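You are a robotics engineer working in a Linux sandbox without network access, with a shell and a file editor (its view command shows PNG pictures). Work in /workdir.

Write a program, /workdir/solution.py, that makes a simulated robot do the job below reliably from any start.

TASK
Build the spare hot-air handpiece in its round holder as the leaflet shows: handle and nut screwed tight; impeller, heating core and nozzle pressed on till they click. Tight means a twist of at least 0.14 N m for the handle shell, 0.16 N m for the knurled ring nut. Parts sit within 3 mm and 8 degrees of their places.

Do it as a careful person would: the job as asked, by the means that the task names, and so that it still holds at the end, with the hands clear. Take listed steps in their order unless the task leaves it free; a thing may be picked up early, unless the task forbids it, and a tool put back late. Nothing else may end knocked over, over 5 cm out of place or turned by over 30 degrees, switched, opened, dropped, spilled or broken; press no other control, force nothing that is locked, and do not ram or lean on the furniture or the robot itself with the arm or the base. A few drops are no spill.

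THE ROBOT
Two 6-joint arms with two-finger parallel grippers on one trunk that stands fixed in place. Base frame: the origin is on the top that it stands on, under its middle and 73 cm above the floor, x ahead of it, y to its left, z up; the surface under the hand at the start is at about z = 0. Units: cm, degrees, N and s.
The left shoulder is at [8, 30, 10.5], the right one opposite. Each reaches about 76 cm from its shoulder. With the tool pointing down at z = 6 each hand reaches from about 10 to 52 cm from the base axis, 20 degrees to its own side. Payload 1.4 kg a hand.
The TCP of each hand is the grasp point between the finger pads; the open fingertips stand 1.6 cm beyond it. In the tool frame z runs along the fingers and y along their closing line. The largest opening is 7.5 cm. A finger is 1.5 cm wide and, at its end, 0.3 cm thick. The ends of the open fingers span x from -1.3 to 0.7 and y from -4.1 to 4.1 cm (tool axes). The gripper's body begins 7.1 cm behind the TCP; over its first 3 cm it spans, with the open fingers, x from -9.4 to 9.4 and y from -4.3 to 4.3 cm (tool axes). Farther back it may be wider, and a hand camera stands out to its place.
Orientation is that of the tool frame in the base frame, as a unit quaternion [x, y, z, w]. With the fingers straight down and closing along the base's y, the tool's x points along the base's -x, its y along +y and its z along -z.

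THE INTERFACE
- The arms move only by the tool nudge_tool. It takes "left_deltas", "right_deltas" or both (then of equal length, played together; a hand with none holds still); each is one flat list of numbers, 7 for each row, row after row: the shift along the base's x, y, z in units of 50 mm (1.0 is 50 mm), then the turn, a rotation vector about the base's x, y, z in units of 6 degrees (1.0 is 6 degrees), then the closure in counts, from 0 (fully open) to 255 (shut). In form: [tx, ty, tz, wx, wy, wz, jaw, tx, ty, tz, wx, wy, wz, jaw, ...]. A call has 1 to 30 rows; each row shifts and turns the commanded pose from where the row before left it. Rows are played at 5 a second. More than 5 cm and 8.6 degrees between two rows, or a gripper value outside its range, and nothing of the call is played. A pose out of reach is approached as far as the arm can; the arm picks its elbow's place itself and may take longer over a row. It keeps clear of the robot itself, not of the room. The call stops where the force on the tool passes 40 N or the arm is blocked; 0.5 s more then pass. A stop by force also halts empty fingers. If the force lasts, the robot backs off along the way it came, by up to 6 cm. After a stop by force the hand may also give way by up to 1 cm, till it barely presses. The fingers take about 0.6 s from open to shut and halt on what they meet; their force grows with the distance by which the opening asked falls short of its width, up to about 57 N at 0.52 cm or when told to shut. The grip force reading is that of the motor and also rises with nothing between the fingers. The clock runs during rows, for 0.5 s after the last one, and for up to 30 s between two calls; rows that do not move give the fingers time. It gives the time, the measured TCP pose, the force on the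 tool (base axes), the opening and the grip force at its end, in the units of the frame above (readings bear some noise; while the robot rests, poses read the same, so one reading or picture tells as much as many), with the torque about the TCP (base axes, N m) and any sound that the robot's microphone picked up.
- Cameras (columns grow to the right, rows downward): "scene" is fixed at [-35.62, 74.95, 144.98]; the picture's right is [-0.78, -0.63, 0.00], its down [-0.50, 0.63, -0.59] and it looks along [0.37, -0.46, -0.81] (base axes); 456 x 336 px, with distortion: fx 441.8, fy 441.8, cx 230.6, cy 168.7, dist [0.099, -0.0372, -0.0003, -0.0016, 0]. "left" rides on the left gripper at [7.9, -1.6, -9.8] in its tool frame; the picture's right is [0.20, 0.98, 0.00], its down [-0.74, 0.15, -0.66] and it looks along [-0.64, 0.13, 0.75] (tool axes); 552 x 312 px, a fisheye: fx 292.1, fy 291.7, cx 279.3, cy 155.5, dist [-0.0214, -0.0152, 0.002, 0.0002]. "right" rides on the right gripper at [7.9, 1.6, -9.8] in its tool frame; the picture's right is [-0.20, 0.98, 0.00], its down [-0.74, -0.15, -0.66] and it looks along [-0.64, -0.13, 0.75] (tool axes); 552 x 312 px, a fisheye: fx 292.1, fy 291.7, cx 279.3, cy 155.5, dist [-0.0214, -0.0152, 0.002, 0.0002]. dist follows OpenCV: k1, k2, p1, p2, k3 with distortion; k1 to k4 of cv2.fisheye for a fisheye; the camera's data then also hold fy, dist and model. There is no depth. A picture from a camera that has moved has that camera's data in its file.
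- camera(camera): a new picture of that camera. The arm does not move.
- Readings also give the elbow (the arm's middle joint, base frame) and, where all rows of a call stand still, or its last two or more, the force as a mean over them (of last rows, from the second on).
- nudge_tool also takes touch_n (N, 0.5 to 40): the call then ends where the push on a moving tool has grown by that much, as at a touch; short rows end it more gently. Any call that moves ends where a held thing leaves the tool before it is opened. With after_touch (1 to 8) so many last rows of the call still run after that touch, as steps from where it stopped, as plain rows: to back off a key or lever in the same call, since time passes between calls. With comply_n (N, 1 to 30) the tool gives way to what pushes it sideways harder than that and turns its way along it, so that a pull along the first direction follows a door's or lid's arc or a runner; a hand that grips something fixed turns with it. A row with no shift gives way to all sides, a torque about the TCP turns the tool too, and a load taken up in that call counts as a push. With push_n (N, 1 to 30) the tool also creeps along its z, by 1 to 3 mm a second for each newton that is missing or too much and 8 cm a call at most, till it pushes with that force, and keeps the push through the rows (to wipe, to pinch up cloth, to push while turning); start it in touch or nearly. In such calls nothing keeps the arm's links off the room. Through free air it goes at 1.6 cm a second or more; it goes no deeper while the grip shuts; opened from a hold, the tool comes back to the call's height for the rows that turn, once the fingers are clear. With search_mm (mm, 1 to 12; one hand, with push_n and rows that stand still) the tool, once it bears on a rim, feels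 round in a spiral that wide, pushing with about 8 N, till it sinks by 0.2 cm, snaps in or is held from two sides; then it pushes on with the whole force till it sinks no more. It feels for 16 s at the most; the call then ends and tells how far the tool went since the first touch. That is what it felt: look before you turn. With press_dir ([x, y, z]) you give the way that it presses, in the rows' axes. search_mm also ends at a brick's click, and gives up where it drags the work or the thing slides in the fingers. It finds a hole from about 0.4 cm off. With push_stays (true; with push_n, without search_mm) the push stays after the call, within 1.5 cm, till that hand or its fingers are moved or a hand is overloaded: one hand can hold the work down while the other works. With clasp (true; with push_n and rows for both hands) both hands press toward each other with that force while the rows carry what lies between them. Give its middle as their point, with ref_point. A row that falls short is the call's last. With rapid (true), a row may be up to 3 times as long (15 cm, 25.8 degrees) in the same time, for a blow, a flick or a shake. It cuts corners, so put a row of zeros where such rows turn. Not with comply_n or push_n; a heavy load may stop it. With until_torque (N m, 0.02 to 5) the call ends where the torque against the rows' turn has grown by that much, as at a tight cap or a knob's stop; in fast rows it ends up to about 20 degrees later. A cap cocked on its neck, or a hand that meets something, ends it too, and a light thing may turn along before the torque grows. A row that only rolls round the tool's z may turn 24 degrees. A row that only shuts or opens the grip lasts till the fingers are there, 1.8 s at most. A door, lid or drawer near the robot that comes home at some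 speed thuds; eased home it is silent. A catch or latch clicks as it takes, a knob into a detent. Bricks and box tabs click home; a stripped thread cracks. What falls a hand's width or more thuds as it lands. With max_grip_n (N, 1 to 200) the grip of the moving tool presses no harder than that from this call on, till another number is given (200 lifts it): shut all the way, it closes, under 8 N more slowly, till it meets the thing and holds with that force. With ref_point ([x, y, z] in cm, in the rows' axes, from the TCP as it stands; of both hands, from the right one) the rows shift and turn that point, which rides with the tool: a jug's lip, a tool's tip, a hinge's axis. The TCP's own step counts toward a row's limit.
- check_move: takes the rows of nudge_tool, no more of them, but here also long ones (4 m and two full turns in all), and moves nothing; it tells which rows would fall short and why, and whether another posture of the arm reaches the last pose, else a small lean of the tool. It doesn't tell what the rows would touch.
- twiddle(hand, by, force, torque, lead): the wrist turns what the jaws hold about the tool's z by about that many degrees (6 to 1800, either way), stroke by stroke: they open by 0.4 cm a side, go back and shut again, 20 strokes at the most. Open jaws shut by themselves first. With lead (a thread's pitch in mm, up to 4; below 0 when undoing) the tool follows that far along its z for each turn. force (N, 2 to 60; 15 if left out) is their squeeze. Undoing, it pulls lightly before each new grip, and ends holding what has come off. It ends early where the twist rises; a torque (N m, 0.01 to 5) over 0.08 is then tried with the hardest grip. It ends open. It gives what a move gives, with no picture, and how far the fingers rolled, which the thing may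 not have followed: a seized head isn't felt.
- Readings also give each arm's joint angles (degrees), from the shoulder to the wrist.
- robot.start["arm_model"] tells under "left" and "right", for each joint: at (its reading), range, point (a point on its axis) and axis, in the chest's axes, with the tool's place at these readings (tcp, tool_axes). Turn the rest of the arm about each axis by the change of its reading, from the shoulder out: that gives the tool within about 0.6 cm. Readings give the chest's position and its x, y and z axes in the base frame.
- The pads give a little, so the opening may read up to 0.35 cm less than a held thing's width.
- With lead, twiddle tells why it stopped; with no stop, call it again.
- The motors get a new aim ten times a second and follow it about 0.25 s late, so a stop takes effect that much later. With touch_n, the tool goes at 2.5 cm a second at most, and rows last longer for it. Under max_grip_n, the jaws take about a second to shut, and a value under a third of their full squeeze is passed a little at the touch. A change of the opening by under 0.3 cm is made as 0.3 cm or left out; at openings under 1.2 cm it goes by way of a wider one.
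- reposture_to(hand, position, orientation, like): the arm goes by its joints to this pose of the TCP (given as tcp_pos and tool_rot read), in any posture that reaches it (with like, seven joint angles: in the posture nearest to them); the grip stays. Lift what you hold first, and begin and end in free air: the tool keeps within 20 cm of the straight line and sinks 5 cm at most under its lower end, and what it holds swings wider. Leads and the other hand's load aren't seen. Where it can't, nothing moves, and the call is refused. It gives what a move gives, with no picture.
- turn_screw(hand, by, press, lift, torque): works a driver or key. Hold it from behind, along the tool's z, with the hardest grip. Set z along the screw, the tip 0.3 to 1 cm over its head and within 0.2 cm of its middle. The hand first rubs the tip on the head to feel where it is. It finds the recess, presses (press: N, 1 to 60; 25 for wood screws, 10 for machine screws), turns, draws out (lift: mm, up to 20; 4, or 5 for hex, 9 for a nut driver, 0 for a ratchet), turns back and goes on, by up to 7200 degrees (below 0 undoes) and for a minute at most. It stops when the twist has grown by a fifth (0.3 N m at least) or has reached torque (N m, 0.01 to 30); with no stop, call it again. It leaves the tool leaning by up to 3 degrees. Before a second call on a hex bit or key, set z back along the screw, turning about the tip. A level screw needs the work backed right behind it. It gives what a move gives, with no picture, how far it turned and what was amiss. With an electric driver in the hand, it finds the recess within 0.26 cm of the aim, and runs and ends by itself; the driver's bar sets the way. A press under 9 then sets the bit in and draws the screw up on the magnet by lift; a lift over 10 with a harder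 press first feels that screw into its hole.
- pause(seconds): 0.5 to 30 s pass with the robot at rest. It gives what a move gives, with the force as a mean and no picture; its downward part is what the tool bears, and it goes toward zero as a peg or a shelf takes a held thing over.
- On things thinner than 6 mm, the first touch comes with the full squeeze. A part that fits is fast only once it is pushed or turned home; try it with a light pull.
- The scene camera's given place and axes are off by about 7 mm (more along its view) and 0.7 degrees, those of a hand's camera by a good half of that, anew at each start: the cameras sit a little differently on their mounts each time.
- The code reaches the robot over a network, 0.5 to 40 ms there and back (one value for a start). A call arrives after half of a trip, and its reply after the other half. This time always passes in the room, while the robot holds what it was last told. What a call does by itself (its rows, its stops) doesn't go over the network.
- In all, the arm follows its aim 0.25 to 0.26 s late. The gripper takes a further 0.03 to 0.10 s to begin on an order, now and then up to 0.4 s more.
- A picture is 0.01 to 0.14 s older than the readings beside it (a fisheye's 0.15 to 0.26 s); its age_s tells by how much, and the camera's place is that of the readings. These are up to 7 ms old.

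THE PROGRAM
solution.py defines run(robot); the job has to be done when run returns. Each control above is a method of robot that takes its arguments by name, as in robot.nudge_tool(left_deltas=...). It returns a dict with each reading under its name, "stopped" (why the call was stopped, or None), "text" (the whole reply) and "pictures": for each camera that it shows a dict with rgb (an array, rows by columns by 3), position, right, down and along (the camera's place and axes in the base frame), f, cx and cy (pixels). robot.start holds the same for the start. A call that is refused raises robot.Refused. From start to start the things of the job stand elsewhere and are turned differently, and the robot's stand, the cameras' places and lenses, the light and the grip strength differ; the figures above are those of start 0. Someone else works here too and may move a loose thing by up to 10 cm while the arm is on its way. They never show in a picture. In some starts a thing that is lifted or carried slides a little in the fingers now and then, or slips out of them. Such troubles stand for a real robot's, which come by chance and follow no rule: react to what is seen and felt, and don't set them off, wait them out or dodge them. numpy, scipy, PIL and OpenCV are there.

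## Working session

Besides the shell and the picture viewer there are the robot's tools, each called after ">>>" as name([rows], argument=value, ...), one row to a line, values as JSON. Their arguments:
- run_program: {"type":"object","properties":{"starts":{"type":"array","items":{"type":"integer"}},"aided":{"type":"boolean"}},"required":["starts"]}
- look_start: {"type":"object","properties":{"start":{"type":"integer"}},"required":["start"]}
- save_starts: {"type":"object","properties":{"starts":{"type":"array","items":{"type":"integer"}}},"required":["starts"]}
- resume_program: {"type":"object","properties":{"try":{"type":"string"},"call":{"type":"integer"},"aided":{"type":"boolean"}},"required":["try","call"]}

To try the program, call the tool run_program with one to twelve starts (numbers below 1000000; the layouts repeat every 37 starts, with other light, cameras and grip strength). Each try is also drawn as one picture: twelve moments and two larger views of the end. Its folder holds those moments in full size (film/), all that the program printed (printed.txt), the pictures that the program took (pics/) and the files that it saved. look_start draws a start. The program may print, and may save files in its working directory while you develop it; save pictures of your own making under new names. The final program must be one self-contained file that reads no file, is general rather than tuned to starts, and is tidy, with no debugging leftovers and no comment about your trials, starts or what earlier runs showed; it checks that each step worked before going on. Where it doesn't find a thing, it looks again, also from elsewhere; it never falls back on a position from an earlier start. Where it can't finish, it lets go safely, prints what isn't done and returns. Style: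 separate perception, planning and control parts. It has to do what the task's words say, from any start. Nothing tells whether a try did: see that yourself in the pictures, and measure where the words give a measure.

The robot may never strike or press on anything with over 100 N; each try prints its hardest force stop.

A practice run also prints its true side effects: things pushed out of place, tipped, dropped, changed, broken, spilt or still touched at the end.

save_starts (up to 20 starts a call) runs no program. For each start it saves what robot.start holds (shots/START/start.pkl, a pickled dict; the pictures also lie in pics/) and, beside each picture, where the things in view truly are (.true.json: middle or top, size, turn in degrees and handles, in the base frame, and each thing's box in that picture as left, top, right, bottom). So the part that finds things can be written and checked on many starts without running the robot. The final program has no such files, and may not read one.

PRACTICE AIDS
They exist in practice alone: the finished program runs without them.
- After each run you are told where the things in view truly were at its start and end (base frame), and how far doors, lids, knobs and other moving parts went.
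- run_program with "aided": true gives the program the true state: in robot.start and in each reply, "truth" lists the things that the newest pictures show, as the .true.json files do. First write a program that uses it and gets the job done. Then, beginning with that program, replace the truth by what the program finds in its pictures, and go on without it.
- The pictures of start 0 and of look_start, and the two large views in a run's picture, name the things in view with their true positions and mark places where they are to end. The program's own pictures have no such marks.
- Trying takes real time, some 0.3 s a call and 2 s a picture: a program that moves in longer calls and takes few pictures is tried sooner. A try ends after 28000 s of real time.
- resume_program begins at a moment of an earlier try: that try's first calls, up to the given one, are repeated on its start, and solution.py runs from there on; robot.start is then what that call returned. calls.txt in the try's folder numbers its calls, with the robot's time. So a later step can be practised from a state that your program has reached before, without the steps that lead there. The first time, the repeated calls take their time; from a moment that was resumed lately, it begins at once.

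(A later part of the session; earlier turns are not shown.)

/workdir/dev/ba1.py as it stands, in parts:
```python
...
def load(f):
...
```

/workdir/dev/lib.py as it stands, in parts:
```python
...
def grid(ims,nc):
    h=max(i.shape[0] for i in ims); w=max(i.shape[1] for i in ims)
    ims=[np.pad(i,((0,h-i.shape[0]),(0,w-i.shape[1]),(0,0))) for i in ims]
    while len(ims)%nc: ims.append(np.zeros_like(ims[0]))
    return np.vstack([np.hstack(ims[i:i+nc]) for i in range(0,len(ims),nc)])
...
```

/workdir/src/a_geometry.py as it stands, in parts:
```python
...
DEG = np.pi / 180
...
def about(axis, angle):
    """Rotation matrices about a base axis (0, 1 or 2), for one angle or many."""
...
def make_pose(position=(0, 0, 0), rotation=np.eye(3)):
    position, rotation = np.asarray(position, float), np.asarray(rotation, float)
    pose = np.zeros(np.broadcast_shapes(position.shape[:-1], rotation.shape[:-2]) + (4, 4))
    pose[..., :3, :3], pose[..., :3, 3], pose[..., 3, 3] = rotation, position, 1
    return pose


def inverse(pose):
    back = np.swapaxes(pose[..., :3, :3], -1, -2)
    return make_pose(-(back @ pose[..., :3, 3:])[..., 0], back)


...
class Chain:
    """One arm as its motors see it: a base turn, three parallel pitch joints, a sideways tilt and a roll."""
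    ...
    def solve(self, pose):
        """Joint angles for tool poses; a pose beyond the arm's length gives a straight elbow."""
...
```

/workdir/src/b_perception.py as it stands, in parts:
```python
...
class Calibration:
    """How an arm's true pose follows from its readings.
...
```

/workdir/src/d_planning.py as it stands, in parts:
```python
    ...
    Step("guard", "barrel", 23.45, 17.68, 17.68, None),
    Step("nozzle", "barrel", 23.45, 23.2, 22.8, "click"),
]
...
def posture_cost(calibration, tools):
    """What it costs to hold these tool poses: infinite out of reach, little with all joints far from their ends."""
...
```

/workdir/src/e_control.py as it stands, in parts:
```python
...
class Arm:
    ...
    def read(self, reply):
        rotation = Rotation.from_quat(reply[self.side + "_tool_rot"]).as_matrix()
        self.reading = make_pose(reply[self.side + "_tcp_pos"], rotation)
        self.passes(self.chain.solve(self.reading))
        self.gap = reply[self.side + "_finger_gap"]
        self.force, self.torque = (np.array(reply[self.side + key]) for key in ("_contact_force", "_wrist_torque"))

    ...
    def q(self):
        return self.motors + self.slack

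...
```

```bash
cd /workdir; cat src/f_job.py; cat dev/lib.py dev/aid.py dev/mk.py dev/m2.py
```

```text
GRIP_FORCE = {"drum": 25, "motor": 25, "damper": 15, "impeller": 25, "handle": 40, "sleeve": 15, "trim": 20, "core": 30,
              "mica": 15, "barrel": 25, "insulator": 15, "nut": 25, "guard": 20, "nozzle": 30}
# The pads slip at about 0.4 N m under the screwing grip, which makes it a torque limiter.
SCREWING_GRIP, TIGHT_TORQUE, PRESSING_GRIP, HARDEST_PRESS = 25, 0.28, 50, 32
# Where to try next, relative to the place seen, when a part lands on a rim.
PECKS = np.vstack([np.zeros((2, 3)), 0.1 * heading(np.arange(6) * 2.1 + np.arange(6) // 3), 0.2 * heading(np.arange(8) * 2.36)])


class Job:
    """The steps of the leaflet, each done by sight and checked."""

    def __init__(self, robot):
        self.rig, self.world = Rig(robot), World()
        self.arms = self.rig.arms

    def note(self, *words):
        pass

    def travel(self, arm, goals):
        """Takes the arm to the first of these postures to which there is a free route."""
        other = self.rig.other(arm)
        spheres = arm_spheres(other.calibration, other.q)
        load = None if arm.held is None else to_world(inverse(arm.grip), arm.held.shape.skin())
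        for goal in np.atleast_2d(goals)[:4]:
            corners = plan_route(lambda q: room_for(self.world, arm.calibration, q, arm.gap, spheres, load),
                                 arm.calibration, arm.q, goal)
            if corners is not None:
                return arm.follow(corners)
        raise Setback(f"there is no free way for the {arm.side} arm")

    def park(self, arm):
        goal = parked(arm.calibration)
        if np.abs(arm.q - goal).max() > 3 * DEG:
            self.travel(arm, goal)

    def approach(self, arm, tool, gap, distance=BACK_OFF):
        """Brings the open hand to stand off from a grip, and takes a picture from there."""
        self.park(self.rig.other(arm))
        self.travel(arm, arm.calibration.solve(backed_off(tool, distance)))
        arm.open_to(gap)
        return self.rig.picture(arm)

    def close_in(self, arm, tool):
        """Slides the open fingers round a part."""
        arm.slide(backed_off(tool, 1.8), touch_n=10)
        arm.settle(backed_off(tool, 1.6), 0.15)
        arm.tare()
        arm.slide(backed_off(tool, 0.3), 0.5, touch_n=10)
        arm.settle(tool, 0.06)

    def pinch(self, arm, name, force):
        arm.shut(force)
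        if not -0.45 < arm.gap - width_of(name) < 0.2:
            raise Setback(f"the fingers did not close on the {name}")

    def take(self, arm, body, plan):
        grip = plan.grip
        picture = self.approach(arm, skewed(body.pose @ grip, plan.skew), plan.gap)
        before = body.pose
        body.expect([0.3, 0.3, 0.03], [0.3 * DEG, 0.3 * DEG, 5 * DEG], 5 * DEG if body.name == "drum" else 1e-3)
        adjust([picture], [body], [b for b in self.world.bodies if b is not body], play=1.5)
        self.note("take", body.name, picture, body, twist_between(before, body.pose))
        seen = arm.tool @ inverse(picture.tool) @ body.pose
        self.close_in(arm, skewed(seen @ grip, plan.skew))
        self.pinch(arm, body.name, GRIP_FORCE[body.name])
        in_hand = inverse(skewed(arm.tool, -plan.skew)) @ seen
        in_hand[:3, :3] = swing(in_hand[:3, 2], unit(in_hand[:3, 2] * (1, 0, 1))) @ in_hand[:3, :3]
        in_hand[1, 3] = 0
        arm.held, arm.grip = self.world.loose.pop(body.name), inverse(in_hand)
        self.note("gripped", arm.gap, width_of(body.name), twist_between(seen @ grip, arm.tool))
        arm.slide(shifted(arm.tool, 3.5 * EZ), 1.0)

    def set_down(self, arm, plan):
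        """Sets the held part down on the bench."""
        part, tool = arm.held, plan.goal @ plan.grip
        self.travel(arm, arm.calibration.solve(shifted(tool, 3.5 * EZ)))
        tool = shifted(tool, (0.1 - lowest_point(part.name, tool @ inverse(arm.grip))[2]) * EZ)
        arm.slide(shifted(tool, 0.6 * EZ), 0.8, touch_n=10)
        arm.settle(tool, 0.1)
        part.pose = settled(part.name, arm.load)
        self.world.loose[part.name] = part
        self.let_go(arm, part.name, room=FINGER_ROOM)

    def watch(self, arm, tools, target):
        """Brings the other hand's camera to where it sees the target from the side while the arm works there."""
        watcher = self.rig.other(arm)
        spheres = np.vstack([arm_spheres(arm.calibration, arm.calibration.solve(tool)) for tool in tools])
        eye = (tools[0] @ arm.calibration.mount)[:3, 3]
        self.travel(watcher, plan_view(self.world, watcher.calibration, watcher.q, watcher.gap, target, spheres,
                                       [(tools[0], arm.gap, arm.side)], (target - eye) * (1, 1, 0)))

    def measure(self, arm, step):
        """Finds the held part and the stack in both cameras. Gives the guide's pose as the arm's readings would have it."""
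        pictures = [self.rig.picture(arm), self.rig.picture(self.rig.other(arm))]
        own, part, (holder, *stack) = pictures[0], arm.held, self.world.built.values()
        part.pose = own.tool @ inverse(arm.grip)
        for picture in pictures:
            register(picture, [holder] + stack, [part])
        part.pose = own.tool @ inverse(arm.grip)
        find_in_hand(pictures, part, own.tool, stack)
        part.expect([0.15, 0.03, 0.15], [0.7 * DEG, 3 * DEG, 0.7 * DEG], 2 * DEG if part.name == "drum" else 1e-3,
                    own.tool[:3, :3], own.tool[:3, 3], own)
        adjust(pictures, [part] + stack, [holder] + list(self.world.loose.values()), (2, 1.5, 1, 1), play=2)
        arm.grip = inverse(part.pose) @ own.tool
        self.note("measure", part.name, pictures, part, self.world.built[step.guide])
        return arm.tool @ inverse(own.tool) @ self.world.built[step.guide].pose

    def aim(self, arm, step, guide, height):
        """The tool pose that has the held part's foot at this height on the guide's axis."""
        now = arm.load
        rotation = guide[:3, :3] if step.name == "drum" else swing(now[:3, 2], guide[:3, 2]) @ now[:3, :3]
        return make_pose(guide[:3, 3] + guide[:3, 2] * (height - guide[2, 3]) / guide[2, 2], rotation) @ arm.grip

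    def hover(self, arm, step, guide, height, tolerance):
        arm.settle(self.aim(arm, step, guide, height), tolerance, inverse(arm.grip)[:3, 3])

    def bring(self, arm, step, plan):
        """Carries the held part over the stack, and lines it up just above its mouth."""
        above = self.world.top + HOVER
        tools = [shifted(plan.goal, (h - step.rest) * EZ) @ arm.grip for h in (step.mouth + 0.4, above, step.rest)]
        self.travel(arm, arm.calibration.solve(tools[1]))
        self.watch(arm, tools + [backed_off(tools[2], BACK_OFF)], self.world.built["holder"].at(step.mouth + 0.2))
        guide = self.measure(arm, step)
        self.hover(arm, step, guide, above - 0.2, 0.1)
        arm.slide(self.aim(arm, step, guide, step.mouth + 0.6), 0.6, touch_n=8)
        self.hover(arm, step, guide, step.mouth + 0.4, 0.06)

    def descend(self, arm, step, guide, goal):
        """Lowers the held part along the guide until it is at the goal or meets resistance."""
        arm.tare()
        for _ in range(30):
            height = arm.load[2, 3]
            entering = height > step.mouth - 0.5
            if height < goal + 0.05 or arm.push > (1.5 if height < step.rest + 0.2 else 2.5 if entering else 5):
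                break
            stride = 0.5 if entering or arm.push > 1.5 else 1.5
            if arm.slide(self.aim(arm, step, guide, max(height - stride, goal - 0.15)), 0.5, rests=1)["stopped"]:
                break
        self.note("   down", arm.load[2, 3], to_local(guide, arm.load[:3, 3])[:2] * 10, arm.push, arm.force)
        arm.relax()

    def lower(self, arm, step, early):
        """Slides the held part home; where it lands on an edge, lifts it, looks again and tries a little to the side."""
        height = step.mouth
        for peck in PECKS:
            guide = shifted(self.measure(arm, step), peck)
            self.hover(arm, step, guide, height + 0.25, 0.04)
            self.descend(arm, step, guide, step.rest + (early or -0.3))
            height = arm.load[2, 3]
            if height < step.rest + early + 0.25:
                return
            self.hover(arm, step, guide, height + 0.4, 0.1)
        raise Setback(f"the {step.name} does not slide home")

    def let_go(self, arm, name, distance=BACK_OFF, room=0.45):
        arm.open_to(open_gap(name, room))
        arm.held = None
        arm.slide(backed_off(arm.tool, distance), 1.0)

    def height_on_stack(self, arm, step):
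        """How high the step's part sits, as the cameras see it against the rest of the stack."""
        pictures = [self.rig.picture(self.rig.other(arm)), self.rig.picture(arm)]
        part = self.world.built[step.name]
        holder, *rest = [body for body in self.world.built.values() if body is not part]
        for picture in pictures:
            register(picture, [holder] + rest, [part])
        rises = np.arange(step.seat - 0.3, step.mouth + 0.3, 0.05) - part.foot[2]
        best_pose(pictures, part, shifted(part.pose, rises[:, None] * part.axis), 0.04 * np.minimum(np.abs(rises), 1), rest)
        part.expect([0.04, 0.04, 0.3], 1 * DEG, 3 * DEG if part.name == "drum" else 1e-3, parent=part.parent)
        adjust(pictures, rest + [part], [holder], (2, 1.5, 1), play=2)
        self.note("measure", step.name + "_done", pictures, part, part.parent)
        return part.foot[2]

    def regrip(self, arm, body, grip, distance):
        """Puts the open fingers round a part on the stack. Gives its pose as the arm's readings would have it."""
        picture = self.approach(arm, body.pose @ grip, open_gap(body.name, 0.55), distance)
        holder, *stack = self.world.built.values()
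        register(picture, [holder] + stack)
        adjust([picture], stack, [holder], (2, 1.5, 1), play=2)
        self.note("take", body.name, picture, body, np.zeros(6))
        seen = arm.tool @ inverse(picture.tool) @ make_pose(body.foot, swing(body.axis, EZ) @ body.pose[:3, :3])
        self.close_in(arm, seen @ grip)
        return seen

    def press(self, step):
        """Presses a part straight down, harder and harder, until it clicks."""
        body = self.world.built[step.name]
        cost, side, grip = plan_press(self.world, self.rig.calibrations, body)
        self.note("PRESS", cost, side, (body.pose @ grip)[:3, 2])
        if not np.isfinite(cost):
            raise Setback(f"no hand can press the {step.name}")
        arm = self.arms[side]
        self.regrip(arm, body, grip, 3.5)
        self.push_home(arm, step)
        return arm

    def push_home(self, arm, step):
        self.pinch(arm, step.name, PRESSING_GRIP)
        arm.tare()
        start, self.rig.sounds = arm.tool, []
        for _ in range(HARDEST_PRESS // 3):
            sunk = start[2, 3] - arm.tool[2, 3]
            drift = arm.calibration.solve(shifted(start, -sunk * EZ)) - arm.calibration.solve(arm.tool)
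            reply = arm.play([arm.motors + 0.7 * drift] * 2, rests=2, lead=arm.lead + arm.lead_for(3))
            self.note("   press", twist_between(start, arm.tool), arm.push, arm.force)
            if self.rig.sounds or reply["stopped"] or sunk > 1.5:
                break
        arm.relax()
        clicked = any("snap" in sound or "click" in sound for sound in self.rig.sounds)
        self.let_go(arm, step.name, 3.5)
        if not clicked:
            raise Setback(f"the {step.name} did not click")

    def screw(self, step):
        """Turns a part clockwise, stroke by stroke, until the pads slip on it."""
        body = self.world.built[step.name]
        cost, side, grips = plan_strokes(self.world, self.rig.calibrations, body)
        self.note("STROKES", cost, side, len(grips), (body.pose @ grips[0])[:3, 2])
        if not np.isfinite(cost):
            raise Setback(f"no hand can turn the {step.name}")
        arm, span, tight = self.arms[side], (len(grips) - 1) * 15 * DEG, 0
        seen = self.regrip(arm, body, grips[0], BACK_OFF)
        for stroke in range(int(5 * 2 * np.pi / span)):
            self.pinch(arm, step.name, SCREWING_GRIP)
            arm.tare()
            arm.circle(seen[:3, 3], -span / (1 + tight), rests=3, lead=arm.lead + arm.lead_for(2))
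            self.note("   stroke", stroke, arm.torque, arm.force, arm.gap, arm.tool[2, 3])
            tight = (tight + 1) * (arm.torque[2] > TIGHT_TORQUE)
            arm.relax()
            if tight == 2:
                return self.let_go(arm, step.name) or arm
            arm.open_to(open_gap(step.name, 0.55))
            start = shifted(seen, -min(0.2 * (stroke + 1) * span / (2 * np.pi), 0.3) * EZ) @ grips[0]
            arm.circle(seen[:3, 3], wrap(azimuth(start[:3, 1]) - azimuth(arm.tool[:3, 1])))
            arm.settle(start, 0.1)
        raise Setback(f"the {step.name} does not come tight")

    def put_on(self, step):
        plan = plan_transfer(self.world, self.rig.calibrations, step)
        self.note("PLAN", step.name, plan.cost, plan.side, plan.early, plan.grip[:3, 3], plan.grip[:3, 2])
        arm = self.arms[plan.side]
        self.take(arm, self.world.loose[step.name], plan.grip)
        self.bring(arm, step, plan)
        self.lower(arm, step, plan.early)
        self.world.build(step, step.rest)
        self.let_go(arm, step.name)
        return arm

    def do(self, step):
        arm = self.put_on(step)
        self.note("HEIGHT", self.height_on_stack(arm, step), step.rest)
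        self.world.build(step, step.rest)
        if step.finish:
            arm = self.press(step) if step.finish == "click" else self.screw(step)
            self.world.build(step, step.seat)
            self.watch(arm, [arm.tool], self.world.built[step.name].foot)
            self.note("HEIGHT", self.height_on_stack(arm, step), step.seat)
            self.world.build(step, step.seat)
import glob, pickle, sys
for _f in sorted(glob.glob('/workdir/src/[a-e]_*.py')): exec(compile(open(_f).read(),_f,'exec'))
np.set_printoptions(precision=2,suppress=True,linewidth=200)
LONG={'drum':'blower drum','motor':'blower motor','damper':'yellow damper ring','impeller':'white impeller','handle':'handle shell','sleeve':'blue grip sleeve','trim':'red trim ring','core':'ceramic heating core','mica':'mica sleeve','barrel':'steel barrel','insulator':'orange insulating ring','nut':'knurled ring nut','guard':'perforated heat guard','nozzle':'brass nozzle'}
SHORT={v:k for k,v in LONG.items()}
def truth_pose(t):
    y,ti=np.radians([t['yaw'],t['tilt']]); c=np.array(t['centre'],float)
    if t['tilt']<45: R=about(2,y-np.pi/2)
    else: R=about(2,y)@about(1,ti)
    if t['name']=='blower drum': c=c-R[:,0]
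    return make_pose(c-R[:,2]*t['size'][2]/2,R)
def grid(ims,nc):
    h=max(i.shape[0] for i in ims); w=max(i.shape[1] for i in ims)
    ims=[np.pad(i,((0,h-i.shape[0]),(0,w-i.shape[1]),(0,0))) for i in ims]
    while len(ims)%nc: ims.append(np.zeros_like(ims[0]))
    return np.vstack([np.hstack(ims[i:i+nc]) for i in range(0,len(ims),nc)])
def draw(pic,bodies,sc=1.5,around=None,size=300,half=None,gamma=0.75,text=None,others=()):
    if around is None: M=np.array([[-sc,0,551*sc],[0,-sc,311*sc]]); wh=(int(552*sc),int(312*sc))
    else:
        uv=pic.project(around); sc=size/2/(half*292/np.linalg.norm(around-pic.eye)); M=np.array([[-sc,0,uv[0]*sc+size/2],[0,-sc,uv[1]*sc+size/2]]); wh=(size,size)
    im=cv2.warpAffine((255*(pic.rgb[...,::-1]/255.)**gamma).astype('u1'),M,wh,flags=cv2.INTER_CUBIC)
    for k,o in enumerate(outlines_of([pic],bodies,others)):
        col=(255,0,255) if o.body is bodies[0] else (255,255,0)
        for u in o.place()[1]: cv2.circle(im,tuple(((M[:,:2]@u+M[:,2])*16).astype(int)),12,col,-1,cv2.LINE_AA,4)
    if text: cv2.putText(im,text,(3,14),0,0.5,(0,255,255),1)
    return im
def include(f):
    exec(compile(open('/workdir/dev/'+f).read().split("\nif __name__")[0],f,'exec'),globals())
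def plot(series,w=500,h=220,title='',x=None):
    im=np.full((h,w,3),255,'u1'); S=[np.asarray(s,float) for s in series]
    lo=min(np.nanmin(s) for s in S); hi=max(np.nanmax(s) for s in S)+1e-9
    cols=[(0,0,220),(0,150,0),(220,0,0),(0,150,200),(150,0,150),(100,100,100)]
    Y=lambda v:h-10-(v-lo)/(hi-lo)*(h-30)
    cv2.line(im,(0,int(Y(0))),(w,int(Y(0))),(200,200,200))
    for s,c in zip(S,cols*3):
        xx=np.arange(len(s)) if x is None else np.asarray(x)
        P=np.c_[5+(xx-xx.min())/(np.ptp(xx)+1e-9)*(w-10),Y(s)]
        cv2.polylines(im,[(P*16).astype('i4')],False,c,1,cv2.LINE_AA,4)
    cv2.putText(im,'%s [%.2f, %.2f]'%(title,lo,hi),(3,13),0,0.45,(0,0,0),1); return im

import pickle, time
np.set_printoptions(precision=2,suppress=True,linewidth=220)
#LIB
T0=time.time()
LOG=open('log.txt','w')
def log(*a):
    print(*a,file=LOG,flush=True)
def fmt(x):
    if isinstance(x,np.ndarray) and x.shape==(6,): return str(x*np.r_[[10]*3,[1/DEG]*3])
    if isinstance(x,float): return '%.2f'%x
    return str(x)
class Spy:
    def __init__(s,robot): s.r=robot; s.start=robot.start; s.Refused=robot.Refused; s.truth={}; s.n=0; s.upd(robot.start); s.last=robot.start
    def upd(s,r):
        for t in r.get('truth') or []: s.truth[SHORT.get(t['name'],t['name'])]=t
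        s.seen=[SHORT.get(t['name']) for t in r.get('truth') or []]
    def __getattr__(s,k):
        def f(**kw):
            r=getattr(s.r,k)(**kw); s.n+=1; s.upd(r)
            if k!='camera':
                s.last=r
                extra=[l for l in r['text'].split('\n') if not l.startswith(('t:','left_','right_','chest','left joints allow','right joints allow','stops so far')) and l.strip()]
                if extra or r['stopped']: log('   [call %d %s]'%(s.n,k),{a:b for a,b in kw.items() if 'deltas' not in a},'STOP:',r['stopped'],'|',' / '.join(extra)[:400])
            return r
        return f
NPIC=[0]
def note(self,kind,*w):
    spy=self.rig.robot
    def tr(b):
        t=spy.truth.get(b.name)
        if t is None or b.name not in spy.seen: return b.name+' (no truth)'
        T=truth_pose(t); m=T[:3,3]+T[:3,2]*b.shape.height/2
        return '%s z %.2f tilt %.1f/%s err %s'%(b.name,b.foot[2],angle_between(b.axis,EZ)/DEG,t['tilt'],((b.middle-m)*10).round(1))
    head='%d t=%.0f w=%.0f %s'%(spy.n,spy.last['t'],time.time()-T0,kind)
    if kind=='take':
        n,p,b,tw=w; log(head,tr(b),'moved',fmt(tw),'play',fmt(p.play),'sup %.2f'%Outline(p,b).support())
        cv2.imwrite('v%03d_take_%s.jpg'%(spy.n,n),draw(p,[b],around=b.middle,half=b.shape.reach*1.5,size=400))
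    elif kind=='measure':
        n,ps,b,g=w; log(head,tr(b),'|',tr(g),'| rel',to_local(g.pose,b.foot)*10,'sup',np.array([[o.support() if o.count else -1 for x in (b,g) for o in [Outline(p,x,[b]+list(self.world.built.values()))]] for p in ps]).ravel(),'ang %.1f'%(angle_between(b.axis,g.axis)/DEG),'play',fmt(ps[0].play),fmt(ps[1].play))
        B=[b]+[x for x in self.world.built.values() if x is not b]
        cv2.imwrite('v%03d_meas_%s.jpg'%(spy.n,n),np.hstack([draw(p,bb,around=b.foot,half=4.5,size=400) for p in ps for bb in (B,[])]))
    else: log(head,*[fmt(x) for x in w])
Job.note=note
def fixtures(W,hy,xl=50.5):
    for x,y in ((xl,hy-2),(39.7,hy-51)):
        R=about(1,27*DEG); W.fixtures.append(Block(make_pose(np.array([x,y,0])+R@[5,0,15],R),(5,21,15)))
    W.fixtures.append(Block(make_pose((26.5,hy-40.5,0.9)),(4,5,.9)))
    for y in (30,-30): W.fixtures.append(Block(make_pose((6,y,4)),(4.5,4.5,4)))
    W.fixtures.append(Block(make_pose((-1,0,40)),(4,4,40)))
def save_state(job,name):
    st=dict(loose={n:b.pose for n,b in job.world.loose.items()},built={n:b.pose for n,b in job.world.built.items()},
      arms={s:(a.calibration.values,a.jaw,a.slack,a.held and a.held.name,a.grip) for s,a in job.arms.items()},fix=[(f.pose,f.half) for f in job.world.fixtures])
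    pickle.dump(st,open('state_%s.pkl'%name,'wb')); log('== state',name,'call',job.rig.robot.n)
def load_state(job,st):
    job.world.loose={n:Body(n,np.array(p)) for n,p in st['loose'].items()}
    job.world.built={}
    for n,p in st['built'].items(): add_built(job,Body(n,np.array(p)))
    job.world.fixtures=[Block(np.array(p),h) for p,h in st['fix']]
    for s,(v,jaw,slack,held,grip) in st['arms'].items():
        a=job.arms[s]; a.calibration.values=np.array(v); a.jaw=jaw; a.slack=np.array(slack)
        if held: a.grip=np.array(grip); a.held=Body(held,a.tool@inverse(a.grip))
def add_built(job,b):
    if b.name=='holder': job.world.built[b.name]=b; return
    step=[s for s in STEPS if s.name==b.name][0]
    job.world.build(step,step.seat if abs(b.foot[2]-step.seat)<=abs(b.foot[2]-step.rest)+.1 else step.rest)
def truths(job,names):
    t=job.rig.robot.truth
    return ' | '.join('%s %s foot %.2f tilt %s yaw %s'%(n,t[n]['centre'],t[n]['centre'][2]-t[n]['size'][2]/2,t[n]['tilt'],t[n]['yaw']) for n in names)
# usage: mk.py main.py [state.pkl]  -> builds solution.py for development
import sys,glob,pickle,numpy as np
src=''.join(open(f).read() for f in sorted(glob.glob('/workdir/src/[a-f]_*.py')))
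lib=open('/workdir/dev/lib.py').read(); lib=lib[lib.index('LONG='):lib.index('def include')]
aid=open('/workdir/dev/aid.py').read().replace('#LIB',lib)
def plain(x):
    if isinstance(x,np.ndarray): return x.tolist()
    if isinstance(x,dict): return {k:plain(v) for k,v in x.items()}
    if isinstance(x,(list,tuple)): return [plain(v) for v in x]
    if isinstance(x,np.generic): return x.item()
    return x
st='STATE=%r\n'%(plain(pickle.load(open(sys.argv[2],'rb'))) if len(sys.argv)>2 else None)
open('/workdir/solution.py','w').write(src+aid+st+open(sys.argv[1]).read())
def run(robot):
    job=Job(Spy(robot)); load_state(job,STATE)
    step=STEPS[13]
    for _ in range(4):
        plan=Transfers(job.world,job.rig.calibrations,step.name).to_stack(step); arm=job.arms[plan.side]
        log('PLAN',plan.cost,plan.side,plan.early,plan.grip[:3,2],plan.goal[:3,3],plan.goal[:3,2])
        job.take(arm,job.world.loose[step.name],plan)
        if plan.early is not None: break
        job.set_down(arm,plan); job.rig.picture(arm); log(truths(job,['nozzle']),job.world.loose['nozzle'].middle)
    job.bring(arm,step,plan); save_state(job,'nozzle_over')
    other=job.rig.other(arm); ims=[]
    guide=job.measure(arm,step); job.hover(arm,step,guide,step.mouth+0.25,0.04)
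    job.descend(arm,step,guide,step.rest-0.3)
    job.rig.picture(other); log(truths(job,['nozzle','barrel'])); save_state(job,'nozzle_rest')
    try: job.push_home(arm,step)
    except Setback as e: log(e)
    job.world.build(step,step.seat); job.height_on_stack(arm,step); log(truths(job,['nozzle','barrel']))
```

```bash
cd /workdir; ls shots shots/3 shots/3/pics runs | head -80; cat dev/p1.py; cat dev/m1.py; cat dev/ba1.py; python3 - <<'E'
import pickle
s=pickle.load(open('shots/3/start.pkl','rb'))
print(s.keys()); print(s['text'][:1500])
E
```

```text
runs:
002_start1
003_start1
004_start1
006_start1
007_start38
008_start1
009_start0
009_start12
009_start3
009_start5
010_start1
010_start3
011_start1
012_start1
013_start1
014_start1
015_start1
016_start1
017_start1
018_start1
019_start1
020_start1
021_start1
022_start1
023_start1
024_start1
025_start1
026_start1

shots:
0
1
10
11
12
13
14
15
16
17
18
19
2
3
37
38
39
4
5
6
7
74
75
8
9

shots/3:
pics
start.pkl

shots/3/pics:
000_left.json
000_left.png
000_left.true.json
000_right.json
000_right.png
000_right.true.json
000_scene.json
000_scene.png
000_scene.true.json
exec(open('/workdir/dev/lib.py').read())
import json,time,os
HY={}
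def world_of(k):
    st=pickle.load(open(f'shots/{k}/start.pkl','rb')); T={}
    for f in glob.glob(f'shots/{k}/pics/*.true.json'):
        for t in json.load(open(f))['things']: T[t['name']]=t
    W=World()
    for n,t in T.items():
        if n in SHORT: W.loose[SHORT[n]]=Body(SHORT[n],truth_pose(t))
    hy=T['scrap tray']['centre'][1]+40.5 if 'scrap tray' in T else T['leaflet']['centre'][1]+51 if 'leaflet' in T else None
    return st,W,T,hy
def add_fixtures(W,hy,xl=50.5):
    for x,y in ((xl,hy-2),(39.7,hy-51)):
        R=about(1,27*DEG); W.fixtures.append(Block(make_pose(np.array([x,y,0])+R@[5,0,15],R),(5,21,15)))
    W.fixtures.append(Block(make_pose((26.5,hy-40.5,0.9)),(4,5,.9)))
    for y in (30,-30): W.fixtures.append(Block(make_pose((6,y,4)),(4.5,4.5,4)))
    W.fixtures.append(Block(make_pose((-1,0,40)),(4,4,40)))
if __name__=='__main__':
  for k in map(int,sys.argv[1:]):
    st,W,T,hy=world_of(k)
    if hy is None: print(k,'?'); continue
    W.built['holder']=Body('holder',make_pose((33,hy,0),about(2,np.pi))); add_fixtures(W,hy)
    cal={s:Calibration(Chain(st['arm_model'][s],np.array([0,0,10.5])),s) for s in SIDES}
    out=[];t=time.time()
    for step in STEPS:
        if step.name in W.loose:
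          o=step.name[:3]
          for n in range(4):
            p=Transfers(W,cal,step.name).to_stack(step)
            if np.isfinite(p.cost):
                z=p.grip[:3,2]; b=np.degrees(np.arctan2(np.hypot(z[0],z[1]),-z[2]))*-np.sign(p.grip[2,0])
                o+=' %.0f%s%+.0f%s'%(p.cost,p.side[0],b,'e%.1f'%p.early if p.early else '')
                o+=' SKEW%.0f'%(p.skew/DEG) if p.skew else ' g%.1f'%p.gap if p.gap<open_gap(step.name)-.1 else ''
                if p.early is not None: break
                ti=angle_between(p.goal[:3,2],EZ)/DEG; o+='>%.0f'%ti
                W.loose[step.name].pose=p.goal if ti>45 else make_pose(p.goal[:3,3]*(1,1,0),swing(p.goal[:3,2],EZ)@p.goal[:3,:3])
            else: o+=' NONE'+str(W.loose[step.name].middle[:2].round()); break
          out.append(o); del W.loose[step.name]
        W.build(step,step.rest)
        if step.finish:
            c=(plan_press if step.finish=='click' else plan_strokes)(W,cal,W.built[step.name]); out.append('[%.0f%s]'%(c[0],' n%d'%len(c[2]) if step.finish=='screw' else ''))
        W.build(step,step.seat)
    print(k,'hy %.0f t%.0f'%(hy,time.time()-t),'|'.join(out),flush=True)
def height(arm): return (arm.tool@inverse(arm.grip))[2,3]
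def probe(job,arm,step,guide,to,dz=0.3,fmax=10):
    h=height(arm)
    for _ in range(40):
        h=max(h-dz,to); now=arm.tool; aim=job.aim(arm,step,guide,height(arm)-dz)
        r=arm.slide(aim,rests=3)
        foot=(arm.tool@inverse(arm.grip))
        log('    want %.2f foot z %.2f lat %s F %s T %s gap %.2f'%(h,foot[2,3],to_local(guide,foot[:3,3])[:2]*10,arm.force,arm.torque,arm.gap))
        if abs(arm.force[2])>fmax or r['stopped'] or foot[2,3]<to+0.05: break
        h=max(h,to+1e-3)
def check(job,arm,name):
    ps=[job.rig.picture(arm),job.rig.picture(job.rig.other(arm))]; b=job.world.built[name]
    adjust(ps,list(job.world.built.values())[1:],[job.world.built['holder']]+list(job.world.loose.values()),play=2)
    job.note('measure',name+'_done',ps,b,job.world.built[[s.guide for s in STEPS if s.name==name][0]])

def look(job,arm,name):
    job.rig.picture(job.rig.other(arm)); t=job.rig.robot.truth
    return '%s %s yaw %s tilt %s | drum %s yaw %s tilt %s'%(name,t[name]['centre'],t[name]['yaw'],t[name]['tilt'],t['drum']['centre'],t['drum']['yaw'],t['drum']['tilt'])
def ratchet(job,name,forces,lim=0.25):
    b=job.world.built[name]
    cost,side,tools=plan_strokes(job.world,job.rig.calibrations,b); arm=job.arms[side]; tools=b.pose@tools
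    log('STROKES',cost,side,len(tools),tools[0][:3,2],tools[0][:3,3])
    job.watch(arm,[tools[0],tools[len(tools)//2],tools[-1],backed_off(tools[0],5)],b.at(0.5))
    arm.open_to(open_gap(name,0.55))
    job.travel(arm,arm.calibration.solve(backed_off(tools[0],BACK_OFF)))
    arm.slide(tools[0]); 
    def arc(t0,ang,dz,**kw):
        n=int(abs(ang)/7.5+.99); c=make_pose(b.foot); now=arm.tool
        P=np.array([shifted(c@make_pose(rotation=about(2,ang*DEG*(i+1)/n))@inverse(c)@now,dz*(i+1)/n*EZ) for i in range(n)])
        return arm.play(arm.calibration.solve(P)-arm.calibration.solve(now)+arm.motors,**kw)
    span=15*(len(tools)-1)
    for k,force in enumerate(forces):
        arm.settle(tools[0],0.08); arm.shut(force)
        for part in range(3):
            t0=arm.tool; r=arc(t0,-span/3,-0.05,rests=3)
            log('  stroke',k,part,'turned %.1f'%(twist_between(t0,arm.tool)[5]/DEG),'F',arm.force,'T',arm.torque,'grip',force,r[side+'_grasp_force'],look(job,arm,name))
            if abs(arm.torque[2])>lim: break
        arm.open_to(open_gap(name,0.55))
        if part<2: break
        arc(None,azimuth(tools[0][:3,1]@about(2,azimuth(arm.tool[:3,1])))/DEG,0)
def run(robot):
    job=Job(Spy(robot)); load_state(job,STATE)
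    for n,z in (('drum',0.8),('handle',3.85)):
        b=job.world.built[n]; b.pose=make_pose((32.98,3.97,z),about(2,np.pi)); add_built(job,b)
    arm=job.arms['left']; arm.open_to(4.6); arm.slide(backed_off(arm.tool,5))
    job.park(arm)
    ratchet(job,'handle',[8,12,20,25,32,40,60],5)
exec(open('/workdir/dev/lib.py').read())
import time
st=pickle.load(open('shots/1/start.pkl','rb'))
def load(f):
    D=pickle.load(open(f,'rb'))
    cal={s:Calibration(Chain(st['arm_model'][s],np.array([0,0,10.5])),s) for s in SIDES}
    pics=[Picture(d['pic'],cal[d['side']],d['gap']) for d in D]
    for s in SIDES:
        P=[p for p,d in zip(pics,D) if d['side']==s]; Q=np.array([p.q for p in P])
        for p,g in zip(P,np.sign(np.diff(Q,axis=0,prepend=Q[:1]))): p.q=p.q-g*np.array([.12,0,0,.05,.04,0])*DEG
    for s in SIDES:
        P=[(p,d) for p,d in zip(pics,D) if d['side']==s]
        find_camera_seat([p for p,_ in P]); seat=cal[s].values[11:14].copy()
        G=[(p,d) for p,d in P if d['qual'][1]>=3 and d['qual'][0]>0.6]
        def res(x):
            cal[s].values[:11]=x; r=[]
            for p,d in G:
                p.refresh(); t=twist_between(p.pose,make_pose(*d['cam'])); r.append(t*np.r_[[5]*3,[100]*3])
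            return np.r_[np.ravel(r),x/Calibration.SPREAD[:11]]
        least_squares(res,np.zeros(11),loss='soft_l1'); [p.refresh() for p,_ in P]
    T={}
    for d in D: T.update({t['name']:t for t in d['truth']})
    B=[Body(SHORT[n],truth_pose(t)).expect([.04,.04,.01 if t['tilt']<45 else .05],(0.01 if t['tilt']<45 else 0.5)*DEG) for n,t in T.items() if n in SHORT]
    B.append(Body('holder',make_pose((33.05,3.95,0))).expect([1,1,.01],.01*DEG,3*DEG))
    return D,cal,pics,B
if __name__=='__main__':
  for f in ('runs/006_start1/dc.pkl','runs/007_start38/dc.pkl'):
    D,cal,pics,B=load(f); t=time.time()
    adjust(pics,B,widths=(5,4,3,2,1.5,1,1,1),calibrate=True,play=2)
    print(time.time()-t)
    for s in SIDES:
        v=cal[s].values; print(s,v[:6]/DEG,v[6:9],v[9:11]/DEG,v[11:14],v[14:17]/DEG,v[17:]/DEG*10)
        pl=np.array([p.play for p,d in zip(pics,D) if d['side']==s]); print('  play',pl[:,:3].std(0)*10,pl[:,3:].std(0)/DEG)
    print(B[-1].foot,azimuth(B[-1].pose[:3,0])/DEG)
    pickle.dump(({s:cal[s].values for s in SIDES},[p.play for p in pics],[b.pose for b in B]),open(f.replace('dc.pkl','ba.pkl'),'wb'))
dict_keys(['stopped', 'text', 't', 'left_tcp_pos', 'left_tool_rot', 'left_contact_force', 'left_wrist_torque', 'left_finger_gap', 'left_grasp_force', 'left_joint angles', 'left_elbow', 'right_tcp_pos', 'right_tool_rot', 'right_contact_force', 'right_wrist_torque', 'right_finger_gap', 'right_grasp_force', 'right_joint angles', 'right_elbow', 'chest position', 'chest axes', 'pictures', 'arm_model'])
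t: 0.0
left_tcp_pos: [39.76, 29.67, 10.44]
left_tool_rot: [0.0, 1.0, -0.002, -0.005]
left_contact_force: [0.3, -0.1, 0.5]
left_wrist_torque: [-0.02, 0.0, 0.0]
left_finger_gap: 7.51
left_grasp_force: 0.0
left_joint angles: [0.4, 25.1, 0.0, 78.6, 76.9, 89.7, 0.4]
left_elbow: [19.22, 29.92, 34.4]
right_tcp_pos: [39.63, -29.65, 12.29]
right_tool_rot: [0.0, 1.0, 0.002, -0.013]
right_contact_force: [-0.7, -0.6, 0.0]
right_wrist_torque: [0.0, -0.02, -0.01]
right_finger_gap: 7.51
right_grasp_force: 0.1
right_joint angles: [0.4, 25.8, 0.0, 73.6, 82.1, 89.8, 0.4]
right_elbow: [19.49, -29.89, 34.3]
chest position: [-0.01, -0.0, 10.51]
chest axes: [[1.0, 0.0, 0.0], [0.0, 1.0, 0.0], [0.0, 0.0, 1.0]]
```

View /workdir/start0/pics/000_scene.png

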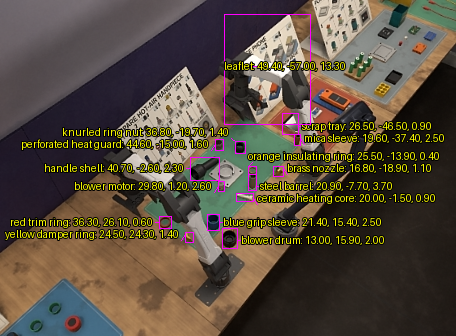

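```bash
cd /workdir; export OMP_NUM_THREADS=1 OPENBLAS_NUM_THREADS=1; python3 - <<'E'
exec(open('/workdir/dev/lib.py').read())
D=pickle.load(open('runs/007_start38/dc.pkl','rb'))
print(len(D), D[0].keys(), D[0]['pic'].keys())
ims=[d['pic']['rgb'][::-1,::-1,::-1] for d in D[::max(1,len(D)//9)][:9]]
cv2.imwrite('view/a.png',grid(ims,3))
for d in D[::max(1,len(D)//9)][:9]: print(d['side'],np.array(d['pic']['position']),np.array(d['pic']['along']))
import json
print(json.load(open('shots/3/pics/000_scene.true.json'))['things'][:3])
for k in range(20):
    st=pickle.load(open(f'shots/{k}/start.pkl','rb'))
    print(k,st['left_tcp_pos'],st['right_tcp_pos'],np.round(st['pictures']['scene']['position']))
E
```

```text
51 dict_keys(['side', 'pic', 'truth', 'q', 'pos', 'rot', 'gap', 'tag', 'cp', 'cR', 'cam', 'qual']) dict_keys(['position', 'right', 'down', 'along', 'f', 'cx', 'cy', 'fy', 'dist', 'model', 'age_s', 'rgb'])
left [14.25 21.82 19.26] [ 0.48 -0.2  -0.85]
left [30.12 41.81 16.71] [ 0.45 -0.47 -0.76]
left [28.3  26.17 14.81] [ 0.94  0.05 -0.33]
left [19.47 17.07 14.94] [ 0.81 -0.48 -0.34]
left [39.91 21.08 16.14] [ 0.07 -0.65 -0.75]
left [34.79 13.28 14.27] [-0.   -0.84 -0.54]
right [29.58 -8.46 20.19] [ 0.4  -0.53 -0.75]
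right [ 25.52 -12.59  10.27] [ 0.82  0.48 -0.32]
right [33.85 -1.55 16.22] [ 0.49 -0.46 -0.74]
[{'name': 'blower drum', 'centre': [32.8, 39.2, 2.0], 'size': [5.3, 7.3, 4.0], 'yaw': 34.0, 'tilt': 0, 'foot_top_z': [0.0, 4.0], 'box': [207, 122, 227, 141]}, {'name': 'blower motor', 'centre': [31.3, 23.6, 2.6], 'size': [2.4, 2.4, 5.2], 'yaw': -134.0, 'tilt': 0, 'foot_top_z': [0.0, 5.2], 'box': [234, 157, 241, 171]}, {'name': 'yellow damper ring', 'centre': [24.1, 12.4, 1.4], 'size': [4.1, 4.1, 2.8], 'yaw': 128.0, 'tilt': 0, 'foot_top_z': [0.0, 2.8], 'box': [230, 191, 243, 207]}]
0 [39.69, 29.65, 11.69] [39.67, -29.66, 12.23] [-36.  75. 145.]
1 [39.85, 29.66, 11.79] [39.68, -29.67, 12.29] [ -3. -39.  83.]
2 [39.6, 29.7, 11.75] [39.62, -29.69, 12.26] [-37. 107.  91.]
3 [39.76, 29.67, 10.44] [39.63, -29.65, 12.29] [-16. -53. 117.]
4 [16.13, 54.0, 12.56] [39.78, -29.75, 12.56] [ -3. -53.  82.]
5 [39.81, 29.66, 11.12] [39.67, -29.66, 12.24] [-34.  69. 106.]
6 [39.49, 29.63, 11.73] [39.61, -29.66, 12.23] [ -1. -39.  87.]
7 [18.88, 62.78, 10.46] [39.65, -29.7, 12.25] [-24. -33.  88.]
8 [39.79, 29.67, 12.07] [39.73, -29.65, 12.58] [-36. -39.  65.]
9 [39.85, 29.64, 11.72] [39.61, -29.67, 12.29] [-32. -48.  62.]
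10 [39.64, 29.69, 11.82] [39.63, -29.66, 12.31] [ -3.   3. 102.]
11 [39.84, 29.71, 12.69] [39.79, -29.7, 12.6] [-17. -31.  89.]
12 [39.7, 29.62, 13.13] [39.29, -29.71, 12.51] [-47. -55. 106.]
13 [39.68, 29.66, 12.54] [39.26, -29.67, 12.47] [-21. -39.  76.]
14 [39.65, 29.7, 11.82] [39.67, -29.67, 12.35] [-7. 47. 80.]
15 [39.68, 29.66, 11.77] [39.59, -29.64, 12.28] [-16. -39.  88.]
16 [39.74, 29.62, 12.35] [39.73, -29.68, 12.22] [-31.  47.  71.]
17 [39.61, 29.65, 12.01] [39.64, -29.74, 12.49] [ 12. -12.  99.]
18 [39.74, 29.69, 12.47] [39.72, -29.66, 12.26] [-44.  86. 128.]
19 [39.82, 29.64, 11.69] [39.49, -29.68, 12.7] [-13. -76. 102.]
```

View /workdir/view/a.png

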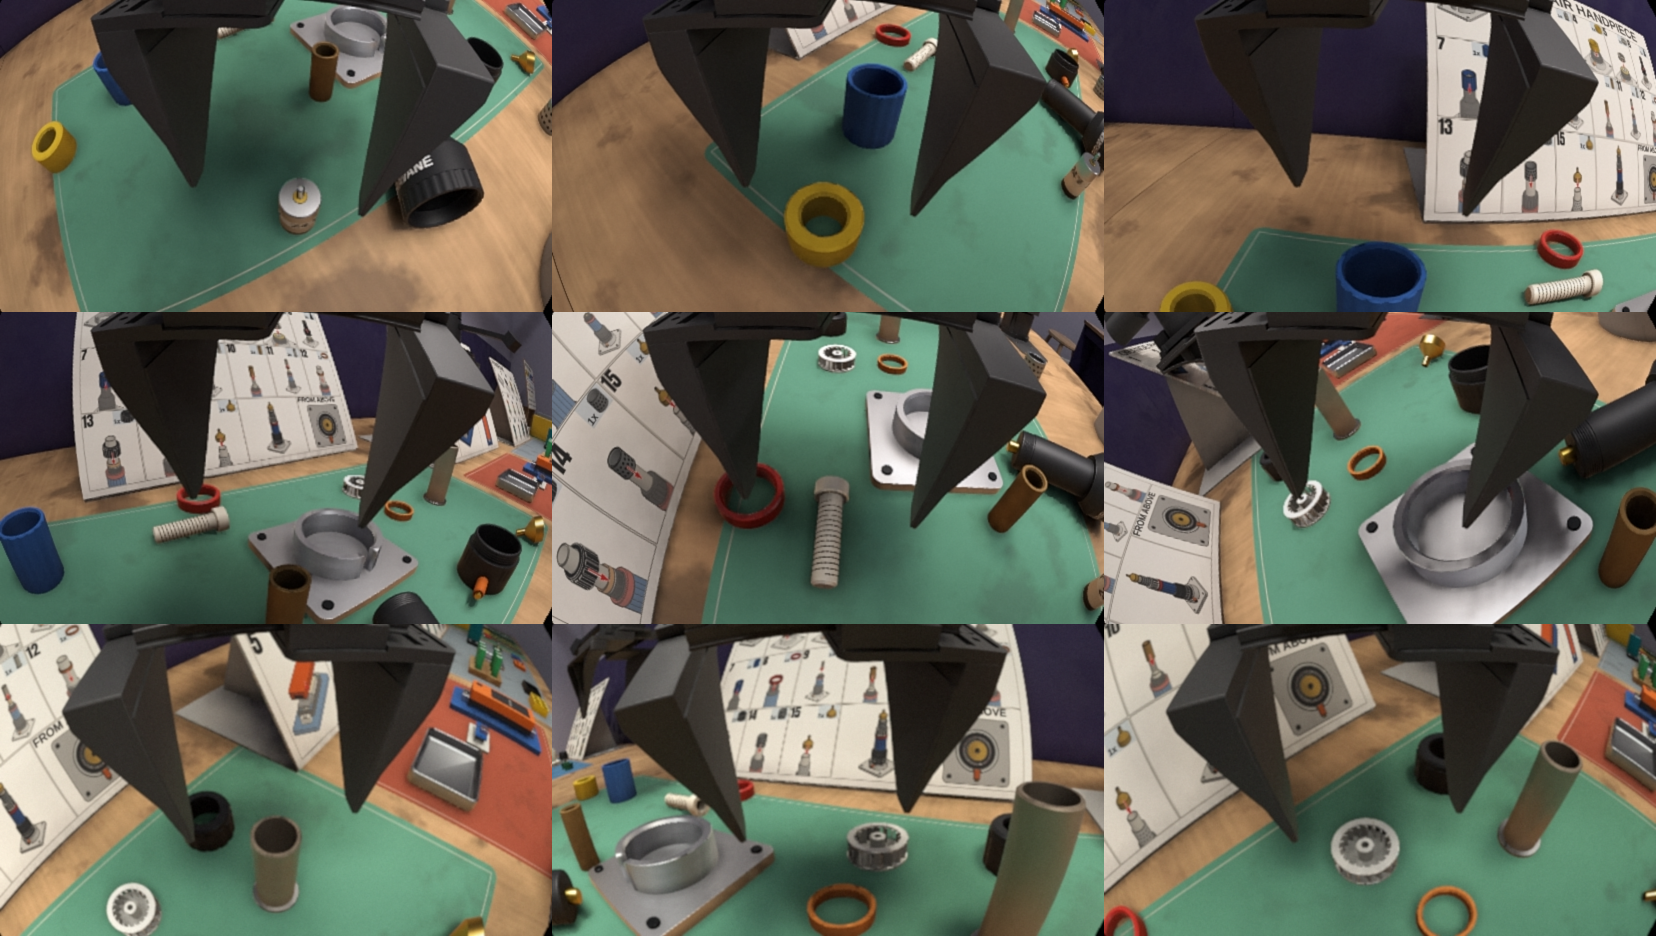

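```bash
cd /workdir; export OMP_NUM_THREADS=1 OPENBLAS_NUM_THREADS=1; sed -i 's/Step("nozzle", "barrel", 23.45, 23.2, 22.8, "click")/Step("nozzle", "barrel", 23.45, 23.2, 22.27, "click")/' src/d_planning.py
cat > dev/v1.py <<'E'
exec(open('/workdir/dev/lib.py').read())
print(cv2.__version__, hasattr(cv2,'SIFT_create'))
st=pickle.load(open('shots/1/start.pkl','rb'))
cal=Calibration(Chain(st['arm_model']['left'],np.array([0,0,10.5])),'left')
print(cal.chain.limits/DEG, cal.chain.base, cal.chain.links)
for z in (28,32,36):
  for r in (12,18,24,30,36,42):
    o=''
    for out in (-15,0,15,30):
        toward=about(1,np.pi-out*DEG)
        rolls=np.arange(24)*15
        cams=make_pose(cal.chain.base+(r,0,z),toward@about(2,rolls*DEG))
        tools=cams@inverse(cal.mount); c=posture_cost(cal,tools); q=cal.solve(tools)
        ok=np.flatnonzero(c<4)
        o+=' | %+d: '%out+','.join('%d'%(q[i,5]/DEG) for i in ok[::2])
    print(z,r,o)
E
python3 dev/v1.py
```

```text
4.12.0 True
[[-173.  148.]
 [ -88.  118.]
 [ -88.   85.]
 [-178.   -2.]
 [ -88.   88.]
 [-118.  118.]] [ 6. 30.  0.] [[  2.     0.    10.5 ]
 [ -0.     0.    26.4 ]
 [ 24.5    0.     6.  ]
 [  0.     0.    -7.4 ]
 [  0.     0.     0.  ]
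 [ -4.4    0.   -16.63]]
28 12  | -15:  | +0:  | +15:  | +30: -42,-68,73,33
28 18  | -15:  | +0: -94,72 | +15: 31,-63,-101,78,43 | +30: 30,-40,-65,91,44
28 24  | -15: 110 | +0: -77,91,55 | +15: 40,-77,97,55 | +30: 40,-47,-80,107,58
28 30  | -15: -105,81 | +0: -85,102,63 | +15: 46,-86,107,63 | +30: 47,-53,-89,67
28 36  | -15: -111,87 | +0: -91,108,68 | +15: 51,-92,90 | +30: 52,-57,-95,72
28 42  | -15: 111 | +0: -96,92 | +15: -77,95 | +30: 55,-100,76
32 12  | -15:  | +0:  | +15:  | +30: -95,73
32 18  | -15:  | +0: 91 | +15: -79,102,58 | +30: 30,-65,91,44
32 24  | -15: 110 | +0: -94,72 | +15: -77,97,55 | +30: 40,-80,107,58
32 30  | -15: 100 | +0: -105,81 | +15: -86,107,63 | +30: 47,-89,67
32 36  | -15: 106 | +0: -112,88 | +15: -92,90 | +30: 52,-95,72
32 42  | -15: 111 | +0: 112 | +15: -97,73 | +30: 55,-100,76
36 12  | -15:  | +0:  | +15:  | +30: 110
36 18  | -15:  | +0:  | +15: -101,78 | +30: -65,91,44
36 24  | -15:  | +0: 91 | +15: -97,74 | +30: 40,-80,107,58
36 30  | -15:  | +0: -105,81 | +15: -86,107,63 | +30: 47,-89,67
36 36  | -15:  | +0: -112,88 | +15: -92,90 | +30: 52,-95,72
36 42  | -15:  | +0: 112 | +15: -97,73 | +30: -100,76
```

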